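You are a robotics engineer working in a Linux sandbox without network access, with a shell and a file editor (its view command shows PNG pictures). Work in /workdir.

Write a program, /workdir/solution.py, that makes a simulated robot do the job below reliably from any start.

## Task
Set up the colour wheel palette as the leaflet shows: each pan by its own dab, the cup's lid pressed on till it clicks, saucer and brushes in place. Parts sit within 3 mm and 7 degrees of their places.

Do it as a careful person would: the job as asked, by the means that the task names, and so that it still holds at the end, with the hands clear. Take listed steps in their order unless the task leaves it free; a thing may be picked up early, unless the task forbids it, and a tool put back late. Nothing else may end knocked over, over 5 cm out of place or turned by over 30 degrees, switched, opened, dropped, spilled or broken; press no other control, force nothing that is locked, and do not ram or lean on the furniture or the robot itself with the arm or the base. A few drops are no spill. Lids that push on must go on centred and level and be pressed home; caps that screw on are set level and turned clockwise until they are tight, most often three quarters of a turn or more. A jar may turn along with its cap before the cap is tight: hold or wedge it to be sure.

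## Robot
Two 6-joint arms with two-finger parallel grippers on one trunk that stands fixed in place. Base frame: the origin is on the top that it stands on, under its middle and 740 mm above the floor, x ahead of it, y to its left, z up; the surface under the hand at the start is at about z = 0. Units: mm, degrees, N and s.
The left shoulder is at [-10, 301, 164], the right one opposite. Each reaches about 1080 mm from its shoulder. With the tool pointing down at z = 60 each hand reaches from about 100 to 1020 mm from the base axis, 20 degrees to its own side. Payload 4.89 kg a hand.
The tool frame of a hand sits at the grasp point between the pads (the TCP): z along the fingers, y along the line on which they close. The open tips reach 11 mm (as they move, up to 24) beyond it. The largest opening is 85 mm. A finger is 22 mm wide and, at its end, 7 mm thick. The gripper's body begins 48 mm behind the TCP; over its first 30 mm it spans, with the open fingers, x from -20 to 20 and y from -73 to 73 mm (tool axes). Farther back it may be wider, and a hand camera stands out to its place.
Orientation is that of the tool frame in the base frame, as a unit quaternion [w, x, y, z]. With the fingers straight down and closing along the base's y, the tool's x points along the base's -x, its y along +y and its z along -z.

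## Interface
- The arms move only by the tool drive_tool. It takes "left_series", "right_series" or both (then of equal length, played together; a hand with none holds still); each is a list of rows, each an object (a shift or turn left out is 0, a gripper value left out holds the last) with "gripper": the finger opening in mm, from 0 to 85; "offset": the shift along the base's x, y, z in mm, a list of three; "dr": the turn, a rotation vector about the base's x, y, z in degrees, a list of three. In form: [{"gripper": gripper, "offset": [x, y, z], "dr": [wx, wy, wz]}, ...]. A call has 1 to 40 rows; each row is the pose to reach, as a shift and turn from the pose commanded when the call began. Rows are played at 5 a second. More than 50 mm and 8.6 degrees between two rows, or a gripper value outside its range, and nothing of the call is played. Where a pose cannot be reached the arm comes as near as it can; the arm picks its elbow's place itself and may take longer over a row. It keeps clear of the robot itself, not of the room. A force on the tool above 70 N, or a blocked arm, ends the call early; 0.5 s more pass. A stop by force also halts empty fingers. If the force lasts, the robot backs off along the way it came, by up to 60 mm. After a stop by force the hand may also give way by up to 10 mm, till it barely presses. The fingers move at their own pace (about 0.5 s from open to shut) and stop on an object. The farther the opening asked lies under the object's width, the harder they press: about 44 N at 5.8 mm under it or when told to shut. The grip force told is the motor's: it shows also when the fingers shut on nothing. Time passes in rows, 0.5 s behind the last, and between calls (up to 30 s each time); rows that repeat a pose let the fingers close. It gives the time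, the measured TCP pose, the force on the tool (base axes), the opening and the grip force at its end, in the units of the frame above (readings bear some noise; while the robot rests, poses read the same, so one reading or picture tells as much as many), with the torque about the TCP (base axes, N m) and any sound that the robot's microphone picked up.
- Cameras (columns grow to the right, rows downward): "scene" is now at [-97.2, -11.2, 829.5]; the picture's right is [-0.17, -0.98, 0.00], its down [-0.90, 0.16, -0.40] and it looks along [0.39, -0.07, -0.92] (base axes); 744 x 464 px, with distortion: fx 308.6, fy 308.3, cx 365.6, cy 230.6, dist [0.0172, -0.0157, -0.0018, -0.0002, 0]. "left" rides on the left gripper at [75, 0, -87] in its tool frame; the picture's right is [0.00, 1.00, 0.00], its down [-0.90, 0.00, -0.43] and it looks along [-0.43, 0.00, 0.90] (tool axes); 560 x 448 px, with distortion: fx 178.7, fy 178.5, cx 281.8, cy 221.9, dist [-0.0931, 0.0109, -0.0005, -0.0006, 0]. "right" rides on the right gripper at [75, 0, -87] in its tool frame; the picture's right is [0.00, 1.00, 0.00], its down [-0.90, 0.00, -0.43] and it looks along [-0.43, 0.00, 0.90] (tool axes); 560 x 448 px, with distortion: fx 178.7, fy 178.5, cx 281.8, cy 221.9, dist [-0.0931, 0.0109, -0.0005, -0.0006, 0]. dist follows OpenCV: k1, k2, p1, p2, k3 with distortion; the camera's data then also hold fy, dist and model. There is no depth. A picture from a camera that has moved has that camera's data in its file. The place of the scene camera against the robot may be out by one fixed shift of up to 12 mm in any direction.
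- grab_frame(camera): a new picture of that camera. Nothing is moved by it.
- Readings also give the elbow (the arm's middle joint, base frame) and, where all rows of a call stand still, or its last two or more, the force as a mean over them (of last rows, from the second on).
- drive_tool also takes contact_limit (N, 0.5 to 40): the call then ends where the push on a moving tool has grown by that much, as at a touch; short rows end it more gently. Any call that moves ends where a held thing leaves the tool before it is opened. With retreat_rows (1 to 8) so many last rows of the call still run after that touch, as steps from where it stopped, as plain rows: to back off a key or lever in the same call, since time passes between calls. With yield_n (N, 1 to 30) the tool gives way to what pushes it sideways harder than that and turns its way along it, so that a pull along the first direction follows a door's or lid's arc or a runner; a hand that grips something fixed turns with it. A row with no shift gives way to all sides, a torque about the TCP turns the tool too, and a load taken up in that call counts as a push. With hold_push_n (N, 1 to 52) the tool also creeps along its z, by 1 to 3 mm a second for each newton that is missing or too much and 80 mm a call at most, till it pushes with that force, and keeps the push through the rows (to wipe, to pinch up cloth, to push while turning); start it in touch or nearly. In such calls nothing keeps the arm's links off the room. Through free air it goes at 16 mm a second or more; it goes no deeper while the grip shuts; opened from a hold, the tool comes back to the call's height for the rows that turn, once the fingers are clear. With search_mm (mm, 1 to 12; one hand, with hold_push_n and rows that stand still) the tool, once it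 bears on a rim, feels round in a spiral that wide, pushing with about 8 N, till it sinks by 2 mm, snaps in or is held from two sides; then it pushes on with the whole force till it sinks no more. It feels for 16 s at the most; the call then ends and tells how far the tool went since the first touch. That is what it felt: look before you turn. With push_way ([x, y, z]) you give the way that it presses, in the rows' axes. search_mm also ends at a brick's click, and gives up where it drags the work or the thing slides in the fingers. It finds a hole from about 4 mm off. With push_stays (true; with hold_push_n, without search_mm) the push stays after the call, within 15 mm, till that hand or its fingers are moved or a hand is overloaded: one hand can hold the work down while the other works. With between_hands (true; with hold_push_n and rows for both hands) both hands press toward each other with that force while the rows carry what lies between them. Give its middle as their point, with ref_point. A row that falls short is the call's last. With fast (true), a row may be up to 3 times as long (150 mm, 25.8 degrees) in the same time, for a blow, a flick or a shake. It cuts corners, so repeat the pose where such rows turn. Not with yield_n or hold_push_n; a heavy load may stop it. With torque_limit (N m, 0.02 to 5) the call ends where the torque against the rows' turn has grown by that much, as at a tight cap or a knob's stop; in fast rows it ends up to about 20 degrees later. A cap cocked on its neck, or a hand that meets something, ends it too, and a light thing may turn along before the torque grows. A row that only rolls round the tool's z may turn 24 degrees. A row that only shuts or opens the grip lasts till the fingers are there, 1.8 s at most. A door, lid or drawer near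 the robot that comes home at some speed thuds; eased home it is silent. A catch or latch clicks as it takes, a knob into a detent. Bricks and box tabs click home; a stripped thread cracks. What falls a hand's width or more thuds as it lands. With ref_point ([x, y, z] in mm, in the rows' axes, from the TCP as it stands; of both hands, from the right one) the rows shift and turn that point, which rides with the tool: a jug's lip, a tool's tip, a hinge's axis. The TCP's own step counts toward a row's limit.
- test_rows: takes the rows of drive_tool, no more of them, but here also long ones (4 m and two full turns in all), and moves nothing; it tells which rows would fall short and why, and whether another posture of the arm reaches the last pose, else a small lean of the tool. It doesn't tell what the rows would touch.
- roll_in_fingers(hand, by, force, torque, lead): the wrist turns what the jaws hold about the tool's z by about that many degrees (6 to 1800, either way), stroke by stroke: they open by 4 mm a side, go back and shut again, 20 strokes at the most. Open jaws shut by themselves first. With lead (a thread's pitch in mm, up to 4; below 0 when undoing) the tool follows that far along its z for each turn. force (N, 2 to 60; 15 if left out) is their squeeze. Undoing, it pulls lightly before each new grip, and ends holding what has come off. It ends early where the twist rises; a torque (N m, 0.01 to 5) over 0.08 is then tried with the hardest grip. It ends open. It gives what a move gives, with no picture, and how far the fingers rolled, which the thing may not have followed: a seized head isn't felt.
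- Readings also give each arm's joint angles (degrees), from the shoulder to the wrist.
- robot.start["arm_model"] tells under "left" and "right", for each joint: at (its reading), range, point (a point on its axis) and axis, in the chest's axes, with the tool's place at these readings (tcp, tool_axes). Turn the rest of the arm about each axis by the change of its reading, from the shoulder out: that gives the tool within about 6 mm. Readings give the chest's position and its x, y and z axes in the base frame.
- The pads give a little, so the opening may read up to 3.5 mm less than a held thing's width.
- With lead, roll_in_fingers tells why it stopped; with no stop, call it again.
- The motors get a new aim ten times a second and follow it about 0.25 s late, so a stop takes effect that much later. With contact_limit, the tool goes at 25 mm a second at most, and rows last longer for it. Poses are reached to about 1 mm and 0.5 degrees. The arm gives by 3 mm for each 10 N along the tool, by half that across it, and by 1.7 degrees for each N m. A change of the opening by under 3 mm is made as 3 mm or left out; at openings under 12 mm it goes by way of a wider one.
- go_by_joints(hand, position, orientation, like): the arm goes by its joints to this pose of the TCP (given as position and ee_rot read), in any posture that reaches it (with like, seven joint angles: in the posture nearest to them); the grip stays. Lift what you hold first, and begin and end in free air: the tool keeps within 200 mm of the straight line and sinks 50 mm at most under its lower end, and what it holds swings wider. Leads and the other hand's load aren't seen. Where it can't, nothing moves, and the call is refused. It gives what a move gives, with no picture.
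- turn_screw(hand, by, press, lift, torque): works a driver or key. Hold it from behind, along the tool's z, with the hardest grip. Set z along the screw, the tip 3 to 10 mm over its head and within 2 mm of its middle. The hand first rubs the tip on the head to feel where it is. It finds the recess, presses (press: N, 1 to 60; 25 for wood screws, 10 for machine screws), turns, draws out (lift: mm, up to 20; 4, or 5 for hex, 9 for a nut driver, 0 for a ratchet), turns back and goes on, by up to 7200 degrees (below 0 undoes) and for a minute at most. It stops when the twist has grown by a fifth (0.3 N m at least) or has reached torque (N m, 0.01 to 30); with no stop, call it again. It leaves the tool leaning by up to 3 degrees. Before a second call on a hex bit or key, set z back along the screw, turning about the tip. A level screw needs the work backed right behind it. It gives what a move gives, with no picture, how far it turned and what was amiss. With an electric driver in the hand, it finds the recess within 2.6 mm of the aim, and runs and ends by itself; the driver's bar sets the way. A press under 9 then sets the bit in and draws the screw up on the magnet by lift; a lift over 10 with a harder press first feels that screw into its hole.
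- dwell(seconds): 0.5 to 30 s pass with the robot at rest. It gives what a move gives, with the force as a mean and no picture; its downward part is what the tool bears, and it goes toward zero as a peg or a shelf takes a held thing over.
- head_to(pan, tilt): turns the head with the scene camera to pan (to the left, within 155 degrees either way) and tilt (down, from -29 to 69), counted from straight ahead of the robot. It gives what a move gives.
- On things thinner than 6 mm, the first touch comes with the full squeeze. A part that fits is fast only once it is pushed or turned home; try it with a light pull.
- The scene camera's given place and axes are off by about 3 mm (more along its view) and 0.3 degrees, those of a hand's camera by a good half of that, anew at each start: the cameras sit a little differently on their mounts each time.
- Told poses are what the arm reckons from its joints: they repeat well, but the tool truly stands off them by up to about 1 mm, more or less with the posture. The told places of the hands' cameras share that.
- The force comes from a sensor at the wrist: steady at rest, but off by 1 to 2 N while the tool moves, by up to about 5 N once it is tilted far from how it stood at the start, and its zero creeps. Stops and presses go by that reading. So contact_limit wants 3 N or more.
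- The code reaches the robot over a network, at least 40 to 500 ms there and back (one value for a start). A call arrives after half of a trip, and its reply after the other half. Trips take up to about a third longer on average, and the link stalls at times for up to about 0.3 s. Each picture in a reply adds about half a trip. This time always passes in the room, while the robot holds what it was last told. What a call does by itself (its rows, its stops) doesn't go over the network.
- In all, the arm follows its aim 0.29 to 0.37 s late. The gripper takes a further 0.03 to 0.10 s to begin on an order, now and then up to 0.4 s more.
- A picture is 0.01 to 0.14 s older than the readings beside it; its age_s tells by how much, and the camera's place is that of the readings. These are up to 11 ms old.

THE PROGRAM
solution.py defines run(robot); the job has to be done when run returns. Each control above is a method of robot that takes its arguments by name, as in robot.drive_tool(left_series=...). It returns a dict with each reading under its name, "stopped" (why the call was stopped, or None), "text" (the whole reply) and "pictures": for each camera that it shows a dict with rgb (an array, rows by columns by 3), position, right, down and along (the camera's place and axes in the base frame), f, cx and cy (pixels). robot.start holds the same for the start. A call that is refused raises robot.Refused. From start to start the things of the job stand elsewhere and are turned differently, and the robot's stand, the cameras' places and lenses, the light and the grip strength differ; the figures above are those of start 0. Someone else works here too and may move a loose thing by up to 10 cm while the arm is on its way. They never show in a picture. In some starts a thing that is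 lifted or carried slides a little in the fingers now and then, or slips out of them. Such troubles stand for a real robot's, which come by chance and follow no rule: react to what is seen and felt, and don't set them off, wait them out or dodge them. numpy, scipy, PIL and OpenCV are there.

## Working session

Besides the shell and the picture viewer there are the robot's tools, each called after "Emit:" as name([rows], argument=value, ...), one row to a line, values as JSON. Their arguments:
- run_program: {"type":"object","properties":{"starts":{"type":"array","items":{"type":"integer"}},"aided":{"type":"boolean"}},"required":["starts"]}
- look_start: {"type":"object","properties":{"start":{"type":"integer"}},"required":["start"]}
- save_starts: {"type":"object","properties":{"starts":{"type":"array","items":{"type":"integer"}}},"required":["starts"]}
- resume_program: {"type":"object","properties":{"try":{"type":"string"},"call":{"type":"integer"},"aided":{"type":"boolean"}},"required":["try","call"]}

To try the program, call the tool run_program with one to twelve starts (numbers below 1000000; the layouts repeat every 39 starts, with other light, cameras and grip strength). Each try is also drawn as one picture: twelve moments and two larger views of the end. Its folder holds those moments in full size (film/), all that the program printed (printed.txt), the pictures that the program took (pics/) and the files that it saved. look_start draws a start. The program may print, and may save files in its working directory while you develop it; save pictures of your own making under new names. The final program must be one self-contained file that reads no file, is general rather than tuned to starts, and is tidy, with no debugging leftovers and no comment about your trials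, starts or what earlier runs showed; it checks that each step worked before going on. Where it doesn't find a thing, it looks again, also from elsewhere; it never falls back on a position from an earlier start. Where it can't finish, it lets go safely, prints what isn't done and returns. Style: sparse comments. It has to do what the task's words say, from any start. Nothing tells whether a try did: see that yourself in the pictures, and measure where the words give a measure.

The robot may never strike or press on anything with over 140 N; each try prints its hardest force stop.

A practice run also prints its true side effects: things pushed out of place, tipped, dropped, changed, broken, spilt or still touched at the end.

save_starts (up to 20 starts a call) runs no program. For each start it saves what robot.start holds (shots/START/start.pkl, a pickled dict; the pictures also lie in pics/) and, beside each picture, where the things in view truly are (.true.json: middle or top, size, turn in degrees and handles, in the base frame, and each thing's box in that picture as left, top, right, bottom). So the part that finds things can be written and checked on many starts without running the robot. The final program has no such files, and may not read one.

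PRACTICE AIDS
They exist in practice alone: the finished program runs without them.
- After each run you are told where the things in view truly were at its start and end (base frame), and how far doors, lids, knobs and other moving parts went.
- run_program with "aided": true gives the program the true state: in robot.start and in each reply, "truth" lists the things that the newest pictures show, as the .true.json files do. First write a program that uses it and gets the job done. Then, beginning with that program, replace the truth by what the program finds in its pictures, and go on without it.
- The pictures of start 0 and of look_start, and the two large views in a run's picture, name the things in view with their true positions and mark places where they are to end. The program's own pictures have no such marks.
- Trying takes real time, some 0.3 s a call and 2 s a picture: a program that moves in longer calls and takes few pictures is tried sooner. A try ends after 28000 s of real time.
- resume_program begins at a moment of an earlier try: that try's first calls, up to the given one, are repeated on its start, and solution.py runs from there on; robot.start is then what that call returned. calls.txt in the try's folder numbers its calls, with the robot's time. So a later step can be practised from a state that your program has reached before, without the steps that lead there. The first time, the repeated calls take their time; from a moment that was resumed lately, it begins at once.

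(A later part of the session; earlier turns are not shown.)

```bash
cd /workdir && cat src/a_geom.py src/b_view.py src/b_palette.py
```

```text
"""Sets up the colour wheel palette: twelve pans, the cup with its lid, the saucer and two brushes."""
import re

import cv2
import numpy as np
from scipy.optimize import linear_sum_assignment
from scipy.spatial.transform import Rotation

UP = np.array([0., 0., 1.])
DOWN = np.diag([-1., 1., -1.])


# ---------------------------------------------------------------- geometry

def norm(v):
    return np.linalg.norm(v, axis=-1)


def unit(v):
    return v / np.maximum(norm(v), 1e-9)[..., None]


def dot(a, b):
    return (a * b).sum(-1)


def rotation(v):
    return Rotation.from_rotvec(np.array(v, float), degrees=True).as_matrix()


def rotvec(R):
    return Rotation.from_matrix(R).as_rotvec(degrees=True)


def yawed(angle):
    return rotation(np.multiply.outer(angle, UP))


def frame(p=(0, 0, 0), R=np.eye(3)):
    p = np.asarray(p, float)
    T = np.zeros(np.broadcast_shapes(p.shape[:-1], R.shape[:-2]) + (4, 4))
    T[..., :3, :3], T[..., :3, 3], T[..., 3, 3] = R, p, 1
    return T


def inverse(T):
    return np.linalg.inv(T)


def apply(T, points):
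    return np.asarray(points, float) @ T[:3, :3].T + T[:3, 3]


def shifted(T, by):
    return frame(T[..., :3, 3] + by, T[..., :3, :3])


def angle_between(a, b):
    return np.degrees(np.arccos(np.clip(dot(unit(a), unit(b)), -1, 1)))


def swing(a, b):
    """Rotation vector of the shortest turn from direction a to direction b."""
    return unit(np.cross(a, b)) * angle_between(a, b)


def heading(v):
    return np.degrees(np.arctan2(v[..., 1], v[..., 0]))


def wrap(angle, period=360):
    return (angle + period / 2) % period - period / 2


def tool_pose(q):
    """Pose from (x, y, z, yaw, lean about x, lean about y); all zero angles point straight down."""
    q = np.asarray(q, float)
    lean = rotation(q[..., [4, 5, 5]] * [1, 1, 0])
    return frame(q[..., :3], lean @ yawed(q[..., 3]) @ DOWN)


def ring(radius, z=0., count=24):
    a = np.arange(count) * 2 * np.pi / count
    return np.c_[radius * np.cos(a), radius * np.sin(a), np.full(count, float(z))]


# ---------------------------------------------------------------- robot model

def fingertip(width):
    """How far the fingertips reach beyond the TCP at this opening."""
    return np.sqrt(57.15 ** 2 - (width / 2 - 5) ** 2) - 32.6


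def hand_balls(width):
    """The hand with its camera as balls (x, y, z, radius) in the tool frame."""
    tip, half = fingertip(width), width / 2
    balls = [(0, 0, -76, 28), (0, 0, -115, 42), (0, 0, -158, 45), (0, 0, -200, 45), (76, 0, -108, 26)]
    balls += [(-46, y, z, 12.5) for y in (-13, 0, 13) for z in (-98, -112)]
    for s in (-1, 1):
        balls += [(x, s * (half + 3.5), tip - back, 4.2) for x in (-7.5, 0, 7.5) for back in (3.5, 14)]
        balls += [(0, s * (half + 8), tip - 27, 11), (0, s * (half + 18), tip - 48, 17), (0, s * 50, -72, 21)]
    return np.array(balls, float)


def segment_distance(p, a, b):
    t = np.clip(dot(p - a, b - a) / dot(b - a, b - a), 0, 1)
    return norm(p - a - t[..., None] * (b - a))


def block(at, top, radius=0., half=(0., 0.), yaw=0.):
    """An upright obstacle whose footprint is a rectangle grown by radius."""
    return (at[0], at[1], np.cos(np.radians(yaw)), np.sin(np.radians(yaw)), half[0], half[1], radius, top)


def block_distance(p, blocks):
    x, y, c, s, hx, hy, radius, top = np.array(blocks, np.float32).T
    p = p.astype(np.float32)
    dx, dy, dz = p[..., :1] - x, p[..., 1:2] - y, p[..., 2:] - top
    u, v = abs(dx * c + dy * s) - hx, abs(dy * c - dx * s) - hy
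    side = np.hypot(np.maximum(u, 0), np.maximum(v, 0)) + np.minimum(np.maximum(u, v), 0) - radius
    return (np.hypot(np.maximum(side, 0), np.maximum(dz, 0)) + np.minimum(np.maximum(side, dz), 0)).min(-1)


class Posture:
    """Where the links of one arm (side 1 left, -1 right) are for an array of tool poses."""

    def __init__(self, side, T):
        x, y, z, p = (T[:, :3, k] for k in range(4))
        base = np.array([60., 420. * side, 164.])
        flange = p - 242 * z
        span = norm((flange - base)[:, :2])
        self.pan = heading(flange - base) + side * np.degrees(np.arcsin(np.minimum(134 / span, 1)))
        out = yawed(self.pan)[:, :, 0]
        inward = side * np.cross(out, UP)
        axis = unit(side * np.cross(inward, z))
        wrist = flange - 100 * axis
        reach, height = dot(wrist - base, out), wrist[:, 2] - base[2]
        bend = np.arccos(np.clip((reach ** 2 + height ** 2 - 425 ** 2 - 392 ** 2) / (2 * 425 * 392), -1, 1))
        lift = np.arctan2(reach, height) - np.arctan2(392 * np.sin(bend), 425 + 392 * np.cos(bend))
        elbow = base + 425 * (np.sin(lift)[:, None] * out + np.cos(lift)[:, None] * UP)
        self.roll = np.degrees(np.arctan2(dot(y, axis), -dot(x, axis)))
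        self.room = 6 * np.min([172 - abs(self.roll), 163 - np.degrees(bend), np.degrees(bend) - 10,
                                (span - 140) / 6, 70 - abs(angle_between(z, inward) - 90)], 0)
        fore = wrist - 127 * inward
        self.wrist = np.stack([flange, flange + 35 * axis, wrist], 1)
        self.forearm = np.stack([wrist - 64 * inward] + [fore + t * (elbow - fore) for t in (0, .2, .4, .6, .8)], 1)
        self.bars = [(base + 60 * inward, base + 150 * inward, 63), (base + 137 * inward, elbow + 137 * inward, 88)]


STAND = [block((60, y), top, radius) for y in (-420, 420) for top, radius in ((76, 103), (217, 85))]
STAND += [block((0, 0), 52, 55), block((0, 0), 170, 28)]
CAMERA = np.array([75., 0, -87, 1])
MAST = np.array([[10., 0, 100], [-100., 0, 830]])


# ---------------------------------------------------------------- pictures

def cuboid(xs, ys, zs):
    return np.array([(x, y, z) for x in xs for y in ys for z in zs], float)


def plane(xs, ys, z):
    return np.stack(np.broadcast_arrays(xs[None], ys[:, None], z), -1)


class View:
    """A picture with its camera; arm is the one that carries the camera, if any."""

    def __init__(self, picture, arm=None):
        self.rgb = cv2.GaussianBlur(picture['rgb'].astype(np.float32), (0, 0), .45)
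        u, _, v = np.linalg.svd(np.array([picture[key] for key in ('right', 'down', 'along')], float))
        self.axes, self.place, self.arm = u @ v, np.array(picture['position'], float), arm
        self.focal = np.array([picture['f'], picture.get('fy', picture['f'])])
        self.centre = np.array([picture['cx'], picture['cy']])
        self.dist = np.array(picture.get('dist', [0] * 5), float)
        self.open = np.zeros(self.rgb.shape[:2], np.uint8)
        self.open[3:-3, 3:-3] = 1
        if arm:
            self.tool = arm.pose
            self.mask_fingers(arm.reading('opening'))

    def mask_fingers(self, width):
        tip, half = fingertip(width), width / 2 + 1
        for s in (-1, 1):
            finger = cuboid((-11.5, 11.5), (s * half, s * (half + 7.5)), (tip - 42, tip + .5))
            links = np.array([(18, half + 8, tip - 40), (14, half + 24, tip - 48), (-14, half + 24, tip - 44),
                              (-14, half + 8, tip - 26), (-20, half, tip - 42), (20, half, tip - 42),
                              (16, half + 36, -66), (25, half + 36, -95), (25, 10, -95)]) * [1, s, 1]
            for points in (finger, links):
                self.mask(apply(self.tool, points))
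        self.mask(apply(self.tool, np.vstack([cuboid([12], (-32, 32), [-47]), cuboid([40], (-40, 40), [-92])])))

    def mask(self, points):
        cv2.fillConvexPoly(self.open, cv2.convexHull(self.project(points).round().astype(np.int32)), 0)

    @property
    def origin(self):
        return self.place + self.tool[:3, :3] @ self.arm.camera_shift if self.arm else self.place

    def project(self, points):
        local = (points - self.origin) @ self.axes.T
        xy = local[..., :2] / np.maximum(local[..., 2:], norm(local[..., :2])[..., None] / 3 + 1e-6)
        x, y = xy[..., 0], xy[..., 1]
        r = np.minimum(x * x + y * y, 5)
        k1, k2, p1, p2, k3 = self.dist
        gain = 1 + r * (k1 + r * (k2 + r * k3))
        bent = [x * gain + 2 * p1 * x * y + p2 * (r + 2 * x * x), y * gain + p1 * (r + 2 * y * y) + 2 * p2 * x * y]
        return np.stack(bent, -1) * self.focal + self.centre

    @staticmethod
    def lookup(image, uv, how):
        uv = uv.astype(np.float32)
        flat = uv.reshape(-1, uv.shape[-2], 2)
        return cv2.remap(image, flat, None, how).reshape(uv.shape[:-1] + image.shape[2:])

    def colours(self, uv):
        return self.lookup(self.rgb, uv, cv2.INTER_LINEAR) / np.float32(self.arm.white if self.arm else 1)

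    def sees(self, uv):
        return self.lookup(self.open, uv, cv2.INTER_NEAREST) > 0

    def sample(self, points):
        uv = self.project(points)
        return self.colours(uv), self.sees(uv)

    def scale(self, point):
        """Pixels per mm at that point."""
        return self.focal[0] / norm(point - self.origin)

    def top_view(self, xs, ys, z):
        return self.sample(plane(xs, ys, z))

    def edges(self, uv, normals, reach, slope):
        """Along each normal, the offset and strength of the best edge; slope rates colour steps."""
        steps = np.arange(-reach - 1, reach + 1.01, 1 / 3)
        line = uv[:, None] + steps[None, :, None] * normals[:, None]
        colours = self.colours(line)
        strength = slope(colours[:, :-4], colours[:, 4:])
        steps = steps[2:-2]
        left, middle, right = strength[:, :-2], strength[:, 1:-1], strength[:, 2:]
        tops = np.where((middle >= left) & (middle >= right), middle, 0)
        best = (np.arange(len(uv)), (tops * (1 - .5 * (steps[1:-1] / (reach + 1)) ** 2)).argmax(1))
        curve = np.minimum(left[best] - 2 * middle[best] + right[best], -1e-9)
        offset = steps[1:-1][best[1]] + np.clip((left[best] - right[best]) / curve / 2, -1, 1) / 3
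        seen = self.sees(uv) & self.sees(uv + normals * (offset[:, None] + 1))
        return offset, np.maximum(tops[best], 0), seen


def whitening(inner, outer):
    """How much whiter it gets from the inner colour to the outer one."""
    return (outer.min(-1) - inner.min(-1)) / (inner.mean(-1) + outer.mean(-1) + 30) * 2


def tint(rgb):
    """Colour without its brightness, as two opponent channels."""
    r, g, b = np.moveaxis(rgb / (rgb.sum(-1, keepdims=True) + 25), -1, 0)
    return np.stack([(2 * r - g - b) / 2, (g - b) * .866], -1)


def shades(rgb):
    """Tint and log brightness, weighted so that distances between colours compare."""
    return np.concatenate([2.5 * tint(rgb), np.log(rgb.mean(-1, keepdims=True) + 20)], -1)


def hue_match(rgb, hue, full):
    """0 to 1: how far the colour leans toward the hue (an angle); 1 from the saturation full on."""
    along, across = np.moveaxis(tint(rgb) @ yawed(hue)[:2, :2], -1, 0)
    return np.clip((along - 2 * abs(across)) / full, 0, 1)


def seen_colours(views, points):
    return np.vstack([rgb[seen] for rgb, seen in (view.sample(points) for view in views)])


def peaks(score, xs, ys, count, apart):
    """The highest places of a map as (value, x, y, index), at least apart cells from each other."""
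    score, found = np.array(score, np.float32), []
    for _ in range(count):
        j, i = np.unravel_index(score.argmax(), score.shape)
        found.append((score[j, i], xs[i], ys[j], (j, i)))
        cv2.circle(score, (int(i), int(j)), apart, -9, -1)
    return found


def fit_edges(views, outline, start, raters, reaches, prior, floor=.03):
    """Moves a model until its outlines lie on edges in the views.

    outline(view, x) gives the image normals and a function that maps parameters to the outline's pixels.
    Returns the parameters and, for each view, how well each visible outline point is backed by an edge.
    """
    x = np.array(start, float)
    for reach in reaches:
        matches = []
        for view, slope in zip(views, raters):
            pixels, normals, unit_length = outline(view, x)
            uv = pixels(x)
            span = max(reach * unit_length, 1.4)
            offset, strength, seen = view.edges(uv, normals, span, slope)
            weight = seen * strength / (strength + floor)
            matches.append((pixels, normals, uv + offset[:, None] * normals, weight, seen, span))
        for _ in range(3):
            def misses(x):
                return np.concatenate([dot(m[0](x) - m[2], m[1]) for m in matches] + [prior(x)])

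            miss = misses(x)
            slopes = np.stack([(misses(x + d) - miss) * 100 for d in np.eye(len(x)) / 100], 1)
            weights = np.concatenate([m[3] / (1 + (dot(m[0](x) - m[2], m[1]) * 3.5 / m[5]) ** 2) for m in matches])
            weighted = slopes.T * np.r_[weights, np.ones(len(miss) - len(weights))]
            x = x - np.linalg.solve(weighted @ slopes + .003 * np.eye(len(x)), weighted @ miss)
    return x, [(m[3] * np.exp(-(dot(m[0](x) - m[2], m[1]) / .8) ** 2))[m[4]] for m in matches]


# ---------------------------------------------------------------- the palette

PAINTS = {  # in the leaflet's order: direction on the wheel, hue, saturation, lightness against the surroundings
    'red': (30, 0, .35, -.3), 'orange': (60, 24, .31, -.12), 'yellow': (90, 51, .27, .03),
    'blue': (300, -130, .26, -.27), 'purple': (330, -90, .175, -.27), 'pink': (0, -30, .14, .12),
    'beige': (210, 39, .106, .13), 'green': (240, 116, .205, -.35), 'teal': (270, -178, .21, -.2),
    'grey': (120, -131, .026, -.12), 'black': (150, -127, .01, -.77), 'brown': (180, 19, .165, -.5)}
EMPTY_WELL, BARE_WHITE = (38, .028, -.3), (0, 0., .35)
PALETTE_TOP, WELL_FLOOR, SOCKET_TOP = 15., 9., 36.
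DAB = (99.5, 6.9, 16.3)


def palette_outline():
    """Points and outward normals of the dabs' rims in the palette's frame."""
    circle = ring(1, count=14)
    points = [(circle * [DAB[1], DAB[2], 0] + [DAB[0], 0, PALETTE_TOP]) @ yawed(a).T for a in range(0, 360, 30)]
    normals = [unit(circle * [DAB[2], DAB[1], 0]) @ yawed(a).T for a in range(0, 360, 30)]
    return np.vstack(points), np.vstack(normals)


def flat_pose(x):
    return frame([x[0], x[1], 0], yawed(x[2]))


def spot_palette(view):
    """Rough place and turn of the wheel of dabs, with a score."""
    step = 3.
    xs, ys = np.arange(30, 600, step), np.arange(-480, 420, step)
    rgb, seen = view.top_view(xs, ys, PALETTE_TOP)
    colour = cv2.GaussianBlur(tint(rgb), (0, 0), 1.)
    colour = (colour - cv2.GaussianBlur(colour, (0, 0), 7.)) * seen[..., None]
    maps = []
    for angle, hue, saturation, _ in PAINTS.values():
        if saturation > .13:
            along, across = np.moveaxis(colour @ yawed(hue)[:2, :2], -1, 0)
            match = np.clip((along - abs(across)) / .06, 0, 1).astype(np.float32)
            maps.append((angle, np.pad(cv2.GaussianBlur(match, (0, 0), 1.), 40)))
    best = (0, None)
    for yaw in range(0, 360, 4):
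        total = 0
        for angle, match in maps:
            i, j = 40 + np.round(yawed(yaw + angle)[:2, 0] * DAB[0] / step).astype(int)
            total = total + match[j:j + len(ys), i:i + len(xs)]
        j, i = np.unravel_index(total.argmax(), total.shape)
        if total[j, i] / len(maps) > best[0]:
            best = (total[j, i] / len(maps), np.array([xs[i], ys[j], yaw]))
    return best


def fit_palette(views, start, reaches=(7, 4, 2, 1), arm=None):
    """Refines the palette's (x, y, yaw); given an arm, also where its camera really sits."""
    points, normals = palette_outline()

    def outline(view, x):
        def pixels(x):
            shift = view.tool[:3, :3] @ x[4:] if arm else 0
            return view.project(apply(flat_pose(x), points + x[3] * normals) - shift)

        along = pixels(x + np.eye(len(x))[3]) - pixels(x)
        ahead = view.project(apply(flat_pose(x), points + np.cross(UP, normals)))
        across = unit(ahead - view.project(apply(flat_pose(x), points)))[:, ::-1] * [1, -1]
        return pixels, across * np.sign(dot(across, along))[:, None], view.scale(np.r_[x[:2], 0])

    x, backing = fit_edges(views, outline, np.r_[start, np.zeros(4 if arm else 1)], [whitening] * len(views),
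                           reaches, lambda x: x[3:] * [1, .05, .05, .05][:len(x) - 3], floor=.05)
    return x, np.concatenate(backing)


def white_balance(views, palette):
    """The colour cast of the views, from the brighter unclipped parts of the palette's white hub."""
    hub = apply(palette, np.vstack([ring(radius, PALETTE_TOP, 36) for radius in (33, 40, 47)]))
    rgb = seen_colours(views, hub)
    rgb = rgb[np.argsort(rgb.max(1))][:max((rgb.max(1) < 240).sum(), 20)]
    rgb = rgb[len(rgb) // 2:] + 1
    return np.median(rgb / rgb.mean(1, keepdims=True), 0)
```

```bash
cd /workdir && cat src/b_parts.py
```

```text
# ---------------------------------------------------------------- the parts

MAT = 6.
WIDE, NARROW = (7, 5, 3, 2, 1, 1), (4, 3, 2, 1, 1)


def silhouette(view, T, solid, spacing=2.2):
    """Points of a convex solid (in its own frame) on its outline in the view, with the outward image normals."""
    uv = view.project(apply(T, solid))
    order = cv2.convexHull(uv.astype(np.float32), returnPoints=False)[:, 0]
    order = np.r_[order, order[0]]
    length = np.r_[0, np.cumsum(norm(np.diff(uv[order], axis=0)))]
    count = int(np.clip(length[-1] / spacing, 24, 70))
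    at = np.interp((np.arange(count) + .5) / count * length[-1], length, np.arange(len(order)))
    below = np.minimum(at.astype(int), len(order) - 2)
    a, b, t = order[below], order[below + 1], (at - below)[:, None]
    normals = unit(uv[b] - uv[a])[:, ::-1] * [1, -1]
    return solid[a] * (1 - t) + solid[b] * t, normals * np.sign(dot(normals, uv[a] - uv.mean(0)))[:, None]


def moved(T, x, pivot):
    """The pose T, turned by x[3:6] about its point pivot and shifted by x[:3]."""
    R = rotation(x[3:6]) @ T[:3, :3]
    return frame(apply(T, pivot) + x[:3] - R @ pivot, R)


def leaving(colour):
    """Rates steps out of a patch of that colour, whether lit or shaded."""
    own = tint(colour)

    def slope(inner, outer):
        before, after, lighter = norm(tint(inner) - own), norm(tint(outer) - own), whitening(inner, outer)
        step = np.maximum(lighter, -lighter / 2) + 3 * (after - before)
        return step / (1 + (before / (.04 + .35 * norm(own))) ** 2)

    return slope


def mismatch(looks, paint, spread):
    hue, saturation, lightness = paint
    along, across = looks[:2] @ yawed(hue)[:2, :2]
    return norm(np.array([(along - saturation) / max(.012 + .25 * min(along, saturation), .02),
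                          across / (.012 + .06 * saturation), (looks[2] - lightness) / spread]))


def mean_backing(backing):
    return np.nansum(backing) / max(np.isfinite(backing).sum(), 1)


def crisp(slope):
    """The slope without soft shadow edges, averaged along the outline."""
    def rate(inner, outer):
        steps = slope(inner, outer)
        return cv2.blur(steps - .7 * cv2.blur(steps, (13, 1), borderType=cv2.BORDER_REPLICATE), (1, 3))

    return rate


def best_turns(rate, layers, seens, angles):
    """Rates each top view turned by each angle; gives the best mean rating per cell and the angle that had it."""
    rows, columns = seens[0].shape
    big, maps = int(np.hypot(rows, columns)), []
    for angle in angles:
        turn = cv2.getRotationMatrix2D((columns / 2, rows / 2), angle, 1)
        turn[:, 2] += (big - columns) / 2, (big - rows) / 2
        total = 0
        for image, seen in zip(layers, seens):
            score = rate(cv2.warpAffine(np.float32(image), turn, (big, big)))
            score = cv2.warpAffine(score, turn, (columns, rows), flags=cv2.WARP_INVERSE_MAP)
            total = total + cv2.dilate(score, np.ones((3, 3))) * seen
        maps.append(total / np.maximum(sum(seens), 1.3))
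    return cv2.GaussianBlur(np.max(maps, 0), (0, 0), .8), np.array(angles)[np.argmax(maps, 0)]


def spot_rectangles(views, xs, ys, z, half):
    """Rated poses at which the views show an even rectangle of those half sides with sharp, straight edges."""
    a, b = np.round(np.array(half) / (xs[1] - xs[0])).astype(int)
    kernel = np.array([[-.5, 0, 1, 0, -.5]])

    def size_of(image):
        return np.sqrt(cv2.transform(image * image, np.ones((1, 3))))

    def rate(image):
        ends = cv2.filter2D(cv2.blur(image, (1, 3)), -1, kernel)
        flanks = cv2.filter2D(cv2.blur(image, (3, 1)), -1, kernel.T)
        busy = size_of(ends) + size_of(flanks)
        inside = cv2.blur(busy, (2 * a - 11, max(2 * b - 11, 1))) * 1.3 + .006
        sides = []
        for bend, axis, window, slack, offset in ((ends, 1, (1, 2 * b - 5), (1, 3), a),
                                                  (flanks, 0, (2 * a - 7, 1), (3, 1), b)):
            line = cv2.dilate(size_of(cv2.blur(bend, window)), np.ones(slack))
            clutter = cv2.dilate(cv2.blur(busy, window), np.ones(slack))
            sides += [np.roll(line, s, axis) / (np.roll(clutter, s, axis) + inside) for s in (-offset, offset)]
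        return np.sqrt(np.sqrt(np.prod(np.array(sides) + .1, 0))) - .1

    tops, seens = zip(*(view.top_view(xs, ys, z) for view in views))
    best, angles = best_turns(rate, [shades(rgb) for rgb in tops], seens, range(0, 180, 10))
    return [(score, frame([x, y, z], yawed(angles[at]))) for score, x, y, at in peaks(best, xs, ys, 70, 17)]


class Part:
    """A thing to be placed. Its frame sits in the middle of its underside; pose is where it was last known to be."""
    size = solid = balls = lows = None
    seat_turns = range(0, 360, 20)
    radius, squeeze, depth, level_bonus = 0, 4.5, PALETTE_TOP - WELL_FLOOR, .03
    least_slant, pushes, roll_axis, play = 0, (4, 7), 0, 2.8

    def __init__(self, name, seat):
        self.name, self.seat, self.size = name, seat, np.array(self.size, float)
        self.pose, self.views, self.lost, self.done = None, [], True, False
        self.misses, self.tried_grips = [], []

    def found(self, T, views):
        self.pose, self.views, self.lost = T, list(views), False

    def missed(self):
        self.lost = True
        self.misses.append(self.middle(self.pose)[:2])

    def doubted(self, T):
        """Whether the part was believed to be there twice before, and was not."""
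        return sum(norm(self.middle(T)[:2] - miss) < 16 for miss in self.misses) > 1

    @staticmethod
    def upright(T):
        return T[2, 2] > .65

    def middle(self, T):
        return apply(T, UP * self.size[2] / 2)

    def rest(self, T):
        """The frame and the size of the part as it lies: z is the axis that is most nearly up."""
        k = abs(T[2, :3]).argmax()
        z, x = np.eye(3)[k] * np.sign(T[2, k]), np.eye(3)[int(k == 0)]
        turn = np.c_[x, np.cross(z, x), z]
        size = self.size @ abs(turn)
        return frame(UP * self.size[2] / 2 - z * size[2] / 2, turn), size

    def tilt(self, T):
        return angle_between((T @ self.rest(T)[0])[:3, 2], UP)

    def twist(self, T, other):
        return 0 if self.radius else abs(wrap(heading(T[:3, 0]) - heading(other[:3, 0]), 180))

    def levelled(self, T):
        return moved(T, np.r_[0, 0, 0, swing((T @ self.rest(T)[0])[:3, 2], UP)], self.solid.mean(0))

    def lowest(self, T):
        return (apply(T, self.balls[:, :3])[:, 2] - self.balls[:, 3]).min()

    def blocks(self):
        middle, yaw = self.middle(self.pose), heading((self.pose @ self.rest(self.pose)[0])[:3, 0])
        points, size = apply(self.pose, self.balls[:, :3]), self.balls[0, 3]
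        reach = (points - middle) @ yawed(yaw)[:, :2]
        if self.round_now():
            return [block(middle, points[:, 2].max() + size, norm(reach).max() + size)]
        return [block(middle, points[:, 2].max() + size, size, abs(reach).max(0), yaw)]

    def round_now(self):
        return self.radius > 0 and abs(self.pose[2, 2]) > .65

    def heights(self):
        """How far above its underside the fingertips may be when they grip it as it lies."""
        return self.lows if self.round_now() or not self.radius else (self.radius - 4.5, self.radius - 3)

    @property
    def above(self):
        return self.rest(self.pose)[1][2] - self.heights()[0] + 14

    def grips(self, level):
        """Ways to hold the part as it lies: costs, tool poses in its frame, widths, openings, and which are exact.

        Level 0 holds it nearly straight, 1 leans the hand, and 2 and 3 also grip it askew or off its middle.
        """
        rest, size = self.rest(self.pose)
        leans = range(-36, 66, (4, 4, 5, 10)[level]) if level else range(-16, 17, 8)
        odd = ([0], [0], (-1, 0, 1), (-2, -1, 0, 1, 2))[level]
        turns = range(0, 360, (60 if level > 1 else 20) if self.round_now() else 90)
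        lean, turn, low, shift, skew, roll = (
            a.ravel() for a in np.meshgrid(leans, turns, self.heights(), np.unique(np.sign(odd)), odd, odd))
        width, length = np.where(turn % 180 == 0, size[[1, 0], None], size[:2, None])
        sin, uneven = np.sin(np.radians(lean)), width / 2 * np.sin(np.radians(12 * abs(roll)))
        low = np.maximum(low, uneven + 1.5)
        R = rotation(np.outer(lean, [0, 1, 0])) @ DOWN
        tip = np.c_[shift * (0 if self.round_now() else np.minimum(.29 * length, 16)) - 11 * sin, 0 * sin,
                    low - 2 * abs(lean) / 65 + 11 * abs(sin) - 10]
        wrist = frame(10 * UP, yawed(turn + 16 * skew) @ rotation(np.outer(roll, [12, 0, 0])))
        tools = rest @ wrist @ frame(tip - fingertip(np.minimum(width, 85) - 2)[:, None] * R[:, :, 2], R)
        slant = angle_between(tools[:, :3, 2], -UP)
        righted = (tools[:, 2, :3] @ (rotation(np.outer(range(-35, 66, 5), [0, 1, 0])) @ DOWN)[:, 2].T).max(1)
        askew = (1 - abs(tools[:, self.roll_axis, 1])) * (not self.upright(self.pose))
        cost = (5 * askew + slant / (3 if self.round_now() else 8) + 12 * (1 - righted) + (low - low.min()) / 2
                + 2.5 * abs(shift) + 2 * abs(skew) + 3 * abs(roll))
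        exact = (skew == 0) & (roll == 0) & (slant < 47)
        sound = (width < 60) & (low + uneven < size[2] - 4.6)
        return [a[sound] for a in (cost, tools, width, width + 12 + 8 * abs(skew), exact)]

    def awkward(self, T):
        """The cost of being put down in that attitude."""
        tilt = angle_between(T[:3, 2], UP)
        return tilt / 6 if tilt < 28 else 10 + self.tilt(T) / 3 + tilt / 15

    def spot_fallen(self, views, area, ground):
        return []

    def contour(self, view, T):
        return silhouette(view, T, self.solid)

    def fit(self, views, start, reaches, prior):
        """The pose near start that fits the views, and the outline's backing in each view."""
        pivot, spin = self.solid.mean(0), start[:3, 2] * self.radius

        def outline(view, x):
            points, normals = self.contour(view, moved(start, x, pivot))

            def pixels(x):
                return view.project(apply(moved(start, x, pivot), points)) + (x[6] - .4) * normals

            return pixels, normals, view.scale(apply(start, pivot))

        x, backing = fit_edges(views, outline, np.zeros(7), [crisp(self.slope([v], start)) for v in views], reaches,
                               lambda x: np.r_[prior(moved(start, x, pivot)), x[6] * 3, x[3:6] @ spin])
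        return moved(start, x, pivot), backing

    def measure(self, views, start, reaches=WIDE):
        """Fits the part as lying level and as lying tilted; gives the better pose and its backing per view."""
        axis, height, results = self.rest(start)[0][:3, 2], self.middle(start)[2], []
        level_bonus, play = self.level_bonus if self.upright(start) else .1, 8 if len(views) > 1 else 1
        for T, freedom, bonus in ((self.levelled(start), .01, level_bonus), (start, .7, 0)):
            T, backing = self.fit(views, T, reaches,
                                  lambda T: np.r_[(self.middle(T)[2] - height) / play, T[:2, :3] @ axis / freedom])
            results.append((np.mean(np.concatenate([[0]] + backing)) + bonus, T, backing))
        _, T, backing = max(results, key=lambda result: result[0])
        return T, np.array([b.mean() if len(b) > 8 else np.nan for b in backing])


class Pan(Part):
    size = (34, 22, 16)
    solid = cuboid((-15.7, 15.7), (-9.7, 9.7), (12.5, 15.5))
    body = cuboid((-17, 17), (-11, 11), (0, 12))
    balls = np.c_[cuboid((-14, 0, 14), (-8, 8), (3, 13)), np.full(12, 3.5)]
    seat_turns, lows = (0, 180), (6, 8, 9.5)

    def __init__(self, colour, on_deck):
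        angle, *self.paint = PAINTS[colour]
        self.on_deck = on_deck
        super().__init__(colour + ' pan', frame(R=yawed(angle)) @ frame([72, 0, WELL_FLOOR]))

    def top_face(self, T):
        return self.body[np.argsort(apply(T, self.body)[:, 2])[4:]]

    def contour(self, view, T):
        return silhouette(view, T, self.solid if self.upright(T) else self.top_face(T))

    def colour(self, views, T):
        """The colour of the paint, or of the body's upper face if the pan has fallen over."""
        if self.upright(T):
            points = cuboid(np.linspace(-11, 11, 6), (-5, 0, 5), [15.5])
        else:
            face = self.top_face(T)
            points = np.vstack([face * t + face.mean(0) * (1 - t) for t in (.15, .3, .45, .6)])
        rgb = seen_colours(views, apply(T, points))
        rgb = rgb[np.argsort(rgb.max(1))][:max((rgb.max(1) < 235).sum(), len(rgb) // 3)]
        return np.median(rgb, 0) if len(rgb) else np.ones(3)

    def slope(self, views, T):
        return leaving(self.colour(views, T)) if self.upright(T) else lambda inner, outer: whitening(outer, inner)

    def looks(self, views, T):
        """Tint of the paint, and its lightness against the surroundings."""
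        colour = self.colour(views, T)
        around = seen_colours(views, ring(30) + self.middle(T) * [1, 1, 0] + UP * MAT).mean(1)
        return np.r_[tint(colour), np.log((colour.mean() + 5) / (np.median(np.r_[around, 150]) + 5))]

    def coloured(self, views, T):
        looks = self.looks(views, T)
        if self.upright(T):
            return 1.3 - self.unlike(looks, T, .45) / 5
        return 1.1 - mismatch(looks, BARE_WHITE, .3) / 6 + (self.paint_edge(views, T) - .3) / 2 * (T[2, 2] > -.7)

    def paint_edge(self, views, T):
        """0 to 1: how well the strip of paint shows beside the wall of a pan that lies on its side."""
        rgb = seen_colours(views, apply(T, cuboid(np.linspace(-12, 12, 9), [9.7 * np.sign(T[2, 1])], (13.5, 14.5))))
        hue, saturation, lightness = self.paint
        expected = np.r_[2.5 * saturation * yawed(hue)[:2, 0], (lightness - BARE_WHITE[2]) / 3]
        step = (shades(rgb) - shades(self.colour(views, T))) * [1, 1, 1 / 3] / dot(expected, expected)
        along = step @ expected
        across = norm(step * norm(expected) - np.outer(along, unit(expected)))
        return np.clip(along - across, 0, 1).sum() / max(len(rgb), 1)

    def rolled(self, T, roll):
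        """The pose in which the pan lies where it is at T, rolled by that much from upright."""
        other = frame(R=yawed(heading(T[:3, 0])) @ rotation([roll, 0, 0]))
        aside = (self.middle(T) - self.middle(other)) * [1, 1, 0]
        return shifted(other, aside + (self.lowest(T) - self.lowest(other)) * UP)

    def measure(self, views, start, reaches=WIDE):
        if self.upright(start):
            return Part.measure(self, views, start, reaches)
        starts = [start] + [self.rolled(start, roll) for roll in (0, 90, -90, 180)]
        starts = [T for T in starts if T is start or T[:3, 2] @ start[:3, 2] < .7]
        return max((Part.measure(self, views, T, reaches) for T in starts),
                   key=lambda found: 2 * mean_backing(found[1]) + min(self.coloured(views, found[0]), 1.1))

    def spot_fallen(self, views, area, ground):
        found = []
        for roll, half, height in ((90, (17, 6.3), 22), (180, (17, 11), 16)):
            turn = frame(R=rotation([roll, 0, 0]))
            for score, face in spot_rectangles(views, *area(1.25), ground + height, half):
                T = face @ turn @ frame(-self.top_face(turn).mean(0))
                found.append((score - mismatch(self.looks(views, T), BARE_WHITE, .3) / 12, T))
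        return found

    def unlike(self, looks, T, spread=.27):
        """How unlike this pan's paint those looks at the pose T are; about 1 is usual."""
        own, rival = mismatch(looks, self.paint, spread), mismatch(looks, BARE_WHITE, .25)
        if self.on_deck(T[:3, 3]):
            rival = min(rival, mismatch(looks, EMPTY_WELL, .17))
        return own + 3 * (rival + 1 < own)


class Round(Part):
    """The cup and the saucer; they are measured by the inner edge of their rims."""

    def __init__(self, name, seat, radius, height, rim, low, hue, saturation):
        self.size, self.radius, self.lows = (2 * radius, 2 * radius, height), radius, (low, low + 3)
        self.hue, self.saturation, self.solid = hue, saturation, ring(rim, height, 40)
        self.balls = np.c_[np.vstack([ring(radius - 4, z, 8) for z in (4, height - 4)]), np.full(16, 4.5)]
        super().__init__(name, seat)

    def slope(self, views, T):
        return whitening

    def coloured(self, views, T):
        rgb = seen_colours(views, apply(T, ring(19, self.size[2])))
        return hue_match(rgb, self.hue, self.saturation).sum() / max(len(rgb), 1)

    def spot(self, views, area, ground):
        """Rated places where the views show a ring of this part's colour and size."""
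        xs, ys = area(2.)
        radius = norm(plane(*[np.arange(-44, 44.1, 2)] * 2, 0))
        band, outside = (radius > 14) & (radius < 24), (radius > 35) & (radius < 44)
        kernel, total, count = band / band.sum() - .6 * outside / outside.sum(), 0, 0
        for view in views:
            rgb, seen = view.top_view(xs, ys, self.size[2] + ground)
            total = total + cv2.filter2D(hue_match(rgb, self.hue, self.saturation) * seen, -1, kernel) * seen
            count = count + seen
        total = total / np.maximum(count, 1.3)
        return [(score, frame([x, y, ground])) for score, x, y, _ in peaks(total, xs, ys, 6, 15)]


class Lid(Round):
    level_bonus, squeeze, depth, pushes, play = .05, 6, 8, (4, 8, 16), 4

    def __init__(self):
        super().__init__('lid', frame([0, 0, WELL_FLOOR + 36]), 26.5, 12, 26.8, 2.5, 54, .15)
        self.solid = np.vstack([ring(26.8, z, 40) for z in (0, 12)])

    def slope(self, views, T):
        def rate(inner, outer):
            red, green, blue = np.moveaxis(inner - outer, -1, 0)
            return np.maximum(((red + green) / 2 - blue) / 70, -blue / 100)

        return rate


class Brush(Part):
    size = (12, 12, 140)
    solid = cuboid([0], [0], (22, 92))
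    balls = np.c_[cuboid([0], [0], np.linspace(7, 133, 10)), np.full(10, 7.5)]
    radius, lows, squeeze, depth = 6, [73.5], 8, SOCKET_TOP - WELL_FLOOR
    least_slant, roll_axis, play = 22, 1, 4

    def __init__(self, name, side, red):
        super().__init__(name, frame([123.6, 33.1 * side, WELL_FLOOR]))
        self.red = red

    def awkward(self, T):
        return abs(angle_between(T[:3, 2], UP) - 90) / 3

    def hidden(self, T):
        """How much of the foot is inside a holder."""
        return 22 * (self.upright(T) and T[2, 3] < 20)

    def holder(self):
        return [block(self.pose[:3, 3], 29, 12)] if self.upright(self.pose) else []

    def blocks(self):
        return super().blocks() + self.holder()

    def handle(self, rgb):
        """Grows with a colour's likeness to this brush's handle."""
        return tint(rgb) @ np.float32([3, -3]) if self.red else -np.log(rgb.max(-1) + 15)

    def slope(self, views, T):
        return lambda inner, outer: self.handle(inner) - self.handle(outer)

    def contour(self, view, T):
        """The flanks of the handle and the fronts of its ends."""
        front = unit(apply(inverse(T), view.origin) * [1, 1, 0])
        side, foot = np.cross(UP, front), self.hidden(T)
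        pairs = [(5.4 * s * side + z * UP, s * side) for s in (-1, 1) for z in np.linspace(foot + 12, 86, 14)]
        pairs += [(5 * front * (z > 0) + s * side + z * UP, way * UP)
                  for z, way in ((foot, -1), (92, 1)) for s in (-1.5, 0, 1.5)]
        points, outward = np.array(pairs).transpose(1, 0, 2)
        return points, unit(view.project(apply(T, points + outward)) - view.project(apply(T, points)))

    def evidence(self, views, feet, axis=UP):
        """For each of the feet, how well slanting views show the handle with its ferrule, and a holder round it."""
        total, count, foot = 0, 0, 22 * (axis[2] > .65)
        for view in views:
            ray = view.origin - feet - 100 * axis
            side = unit(np.cross(axis, ray))
            front = np.cross(side, axis)

            def likeness(z, aside=0):
                return self.handle(view.sample(feet + z * axis + aside * side + 5 * front * (aside == 0))[0])

            flanks = [likeness(z) - np.maximum(likeness(z, -11), likeness(z, 11)) for z in range(foot + 12, 90, 9)]
            ends = np.clip([likeness(85) - likeness(101), likeness(foot + 12) - likeness(foot - 10)], -.3, .5)
            holder = [hue_match(view.sample(feet + 22 * axis + 9 * way)[0], 25, .08) for way in (front, side, -side)]
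            weight = view.sample(feet + 60 * axis)[1] * np.clip((angle_between(ray, axis) - 8.5) / 13, 0, 1)
            total = total + weight * np.array([np.clip(flanks, -.3, .5).mean(0) + ends.mean(0), np.mean(holder, 0)])
            count = count + weight
        return total / np.maximum(count, .5)

    def coloured(self, views, T):
        return self.evidence(views, T[None, :3, 3], T[:3, 2])[0, 0] + .1

    def spot(self, views, area, ground):
        xs, ys = area(2.)
        handle, holder = self.evidence(views, plane(xs, ys, MAT))
        score = cv2.GaussianBlur(handle + holder / 2 - .5, (0, 0), .7)
        return [(score, frame([x, y, MAT])) for score, x, y, _ in peaks(score, xs, ys, 6, 10)]

    def spot_fallen(self, views, area, ground):
        def rate(image):
            ridge = np.clip(image - np.maximum(np.roll(image, 5, 0), np.roll(image, -5, 0)), -.3, .5)
            beyond = np.minimum(*(np.roll(cv2.blur(ridge, (7, 1)), s, 1) for s in (-28, 28)))
            return 2 * cv2.blur(ridge, (43, 1)) - np.maximum(beyond, 0) * 2

        xs, ys = area(2.)
        tops, seens = zip(*(view.top_view(xs, ys, ground + 6) for view in views))
        plain = self.handle(np.float32([[150] * 3]))
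        layers = [np.where(seen, self.handle(rgb), plain) for rgb, seen in zip(tops, seens)]
        best, angles = best_turns(rate, layers, seens, range(0, 180, 5))
        return [(score, frame([x, y, ground + 6], yawed(angles[at]) @ rotation([0, 90, 0])) @ frame(-46 * UP))
                for score, x, y, at in peaks(best, xs, ys, 12, 20)]

    def tuft(self, views, T):
        """How much the ferrule and the hair stand out where they would be at this pose."""
        total = 0
        for view in views:
            side = unit(np.cross(T[:3, 2], view.origin - apply(T, 110 * UP)))
            line = apply(T, cuboid([0], [0], range(98, 128, 3)))
            rgb, seen = view.sample(line + np.multiply.outer([0, -10, 10], side)[:, None])
            total += (np.minimum(norm(shades(rgb[1:]) - shades(rgb[0])).min(0), .4) * seen[0]).mean()
        return total

    def measure(self, views, start, reaches=WIDE):
        if not self.upright(start):
            T, backing = Part.measure(self, views, start, (12, 9, *reaches))
            turned = T @ frame(92 * UP, rotation([180, 0, 0]))
            if self.tuft(views, turned) > self.tuft(views, T):
                return Part.measure(self, views, turned, reaches)
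            return T, backing
        T, backing = self.fit(views, start, reaches, lambda T: np.r_[T[2, 3] - start[2, 3], T[:2, 2] * 100])
        slants = [angle_between(view.origin - apply(T, 100 * UP), UP) for view in views]
        return T, np.array([b.mean() if len(b) > 8 and slant > 14 else np.nan for b, slant in zip(backing, slants)])


def leaflet_parts(on_deck):
    return [Pan(colour, on_deck) for colour in PAINTS] + [
        Round('cup', frame([0, 0, WELL_FLOOR]), 24, 44, 22.3, 22, -150, .07), Lid(),
        Round('saucer', frame([-136, 0, WELL_FLOOR]), 24, 18, 21, 7.5, 165, .05),
        Brush('quill brush', -1, False), Brush('wash brush', 1, True)]
```

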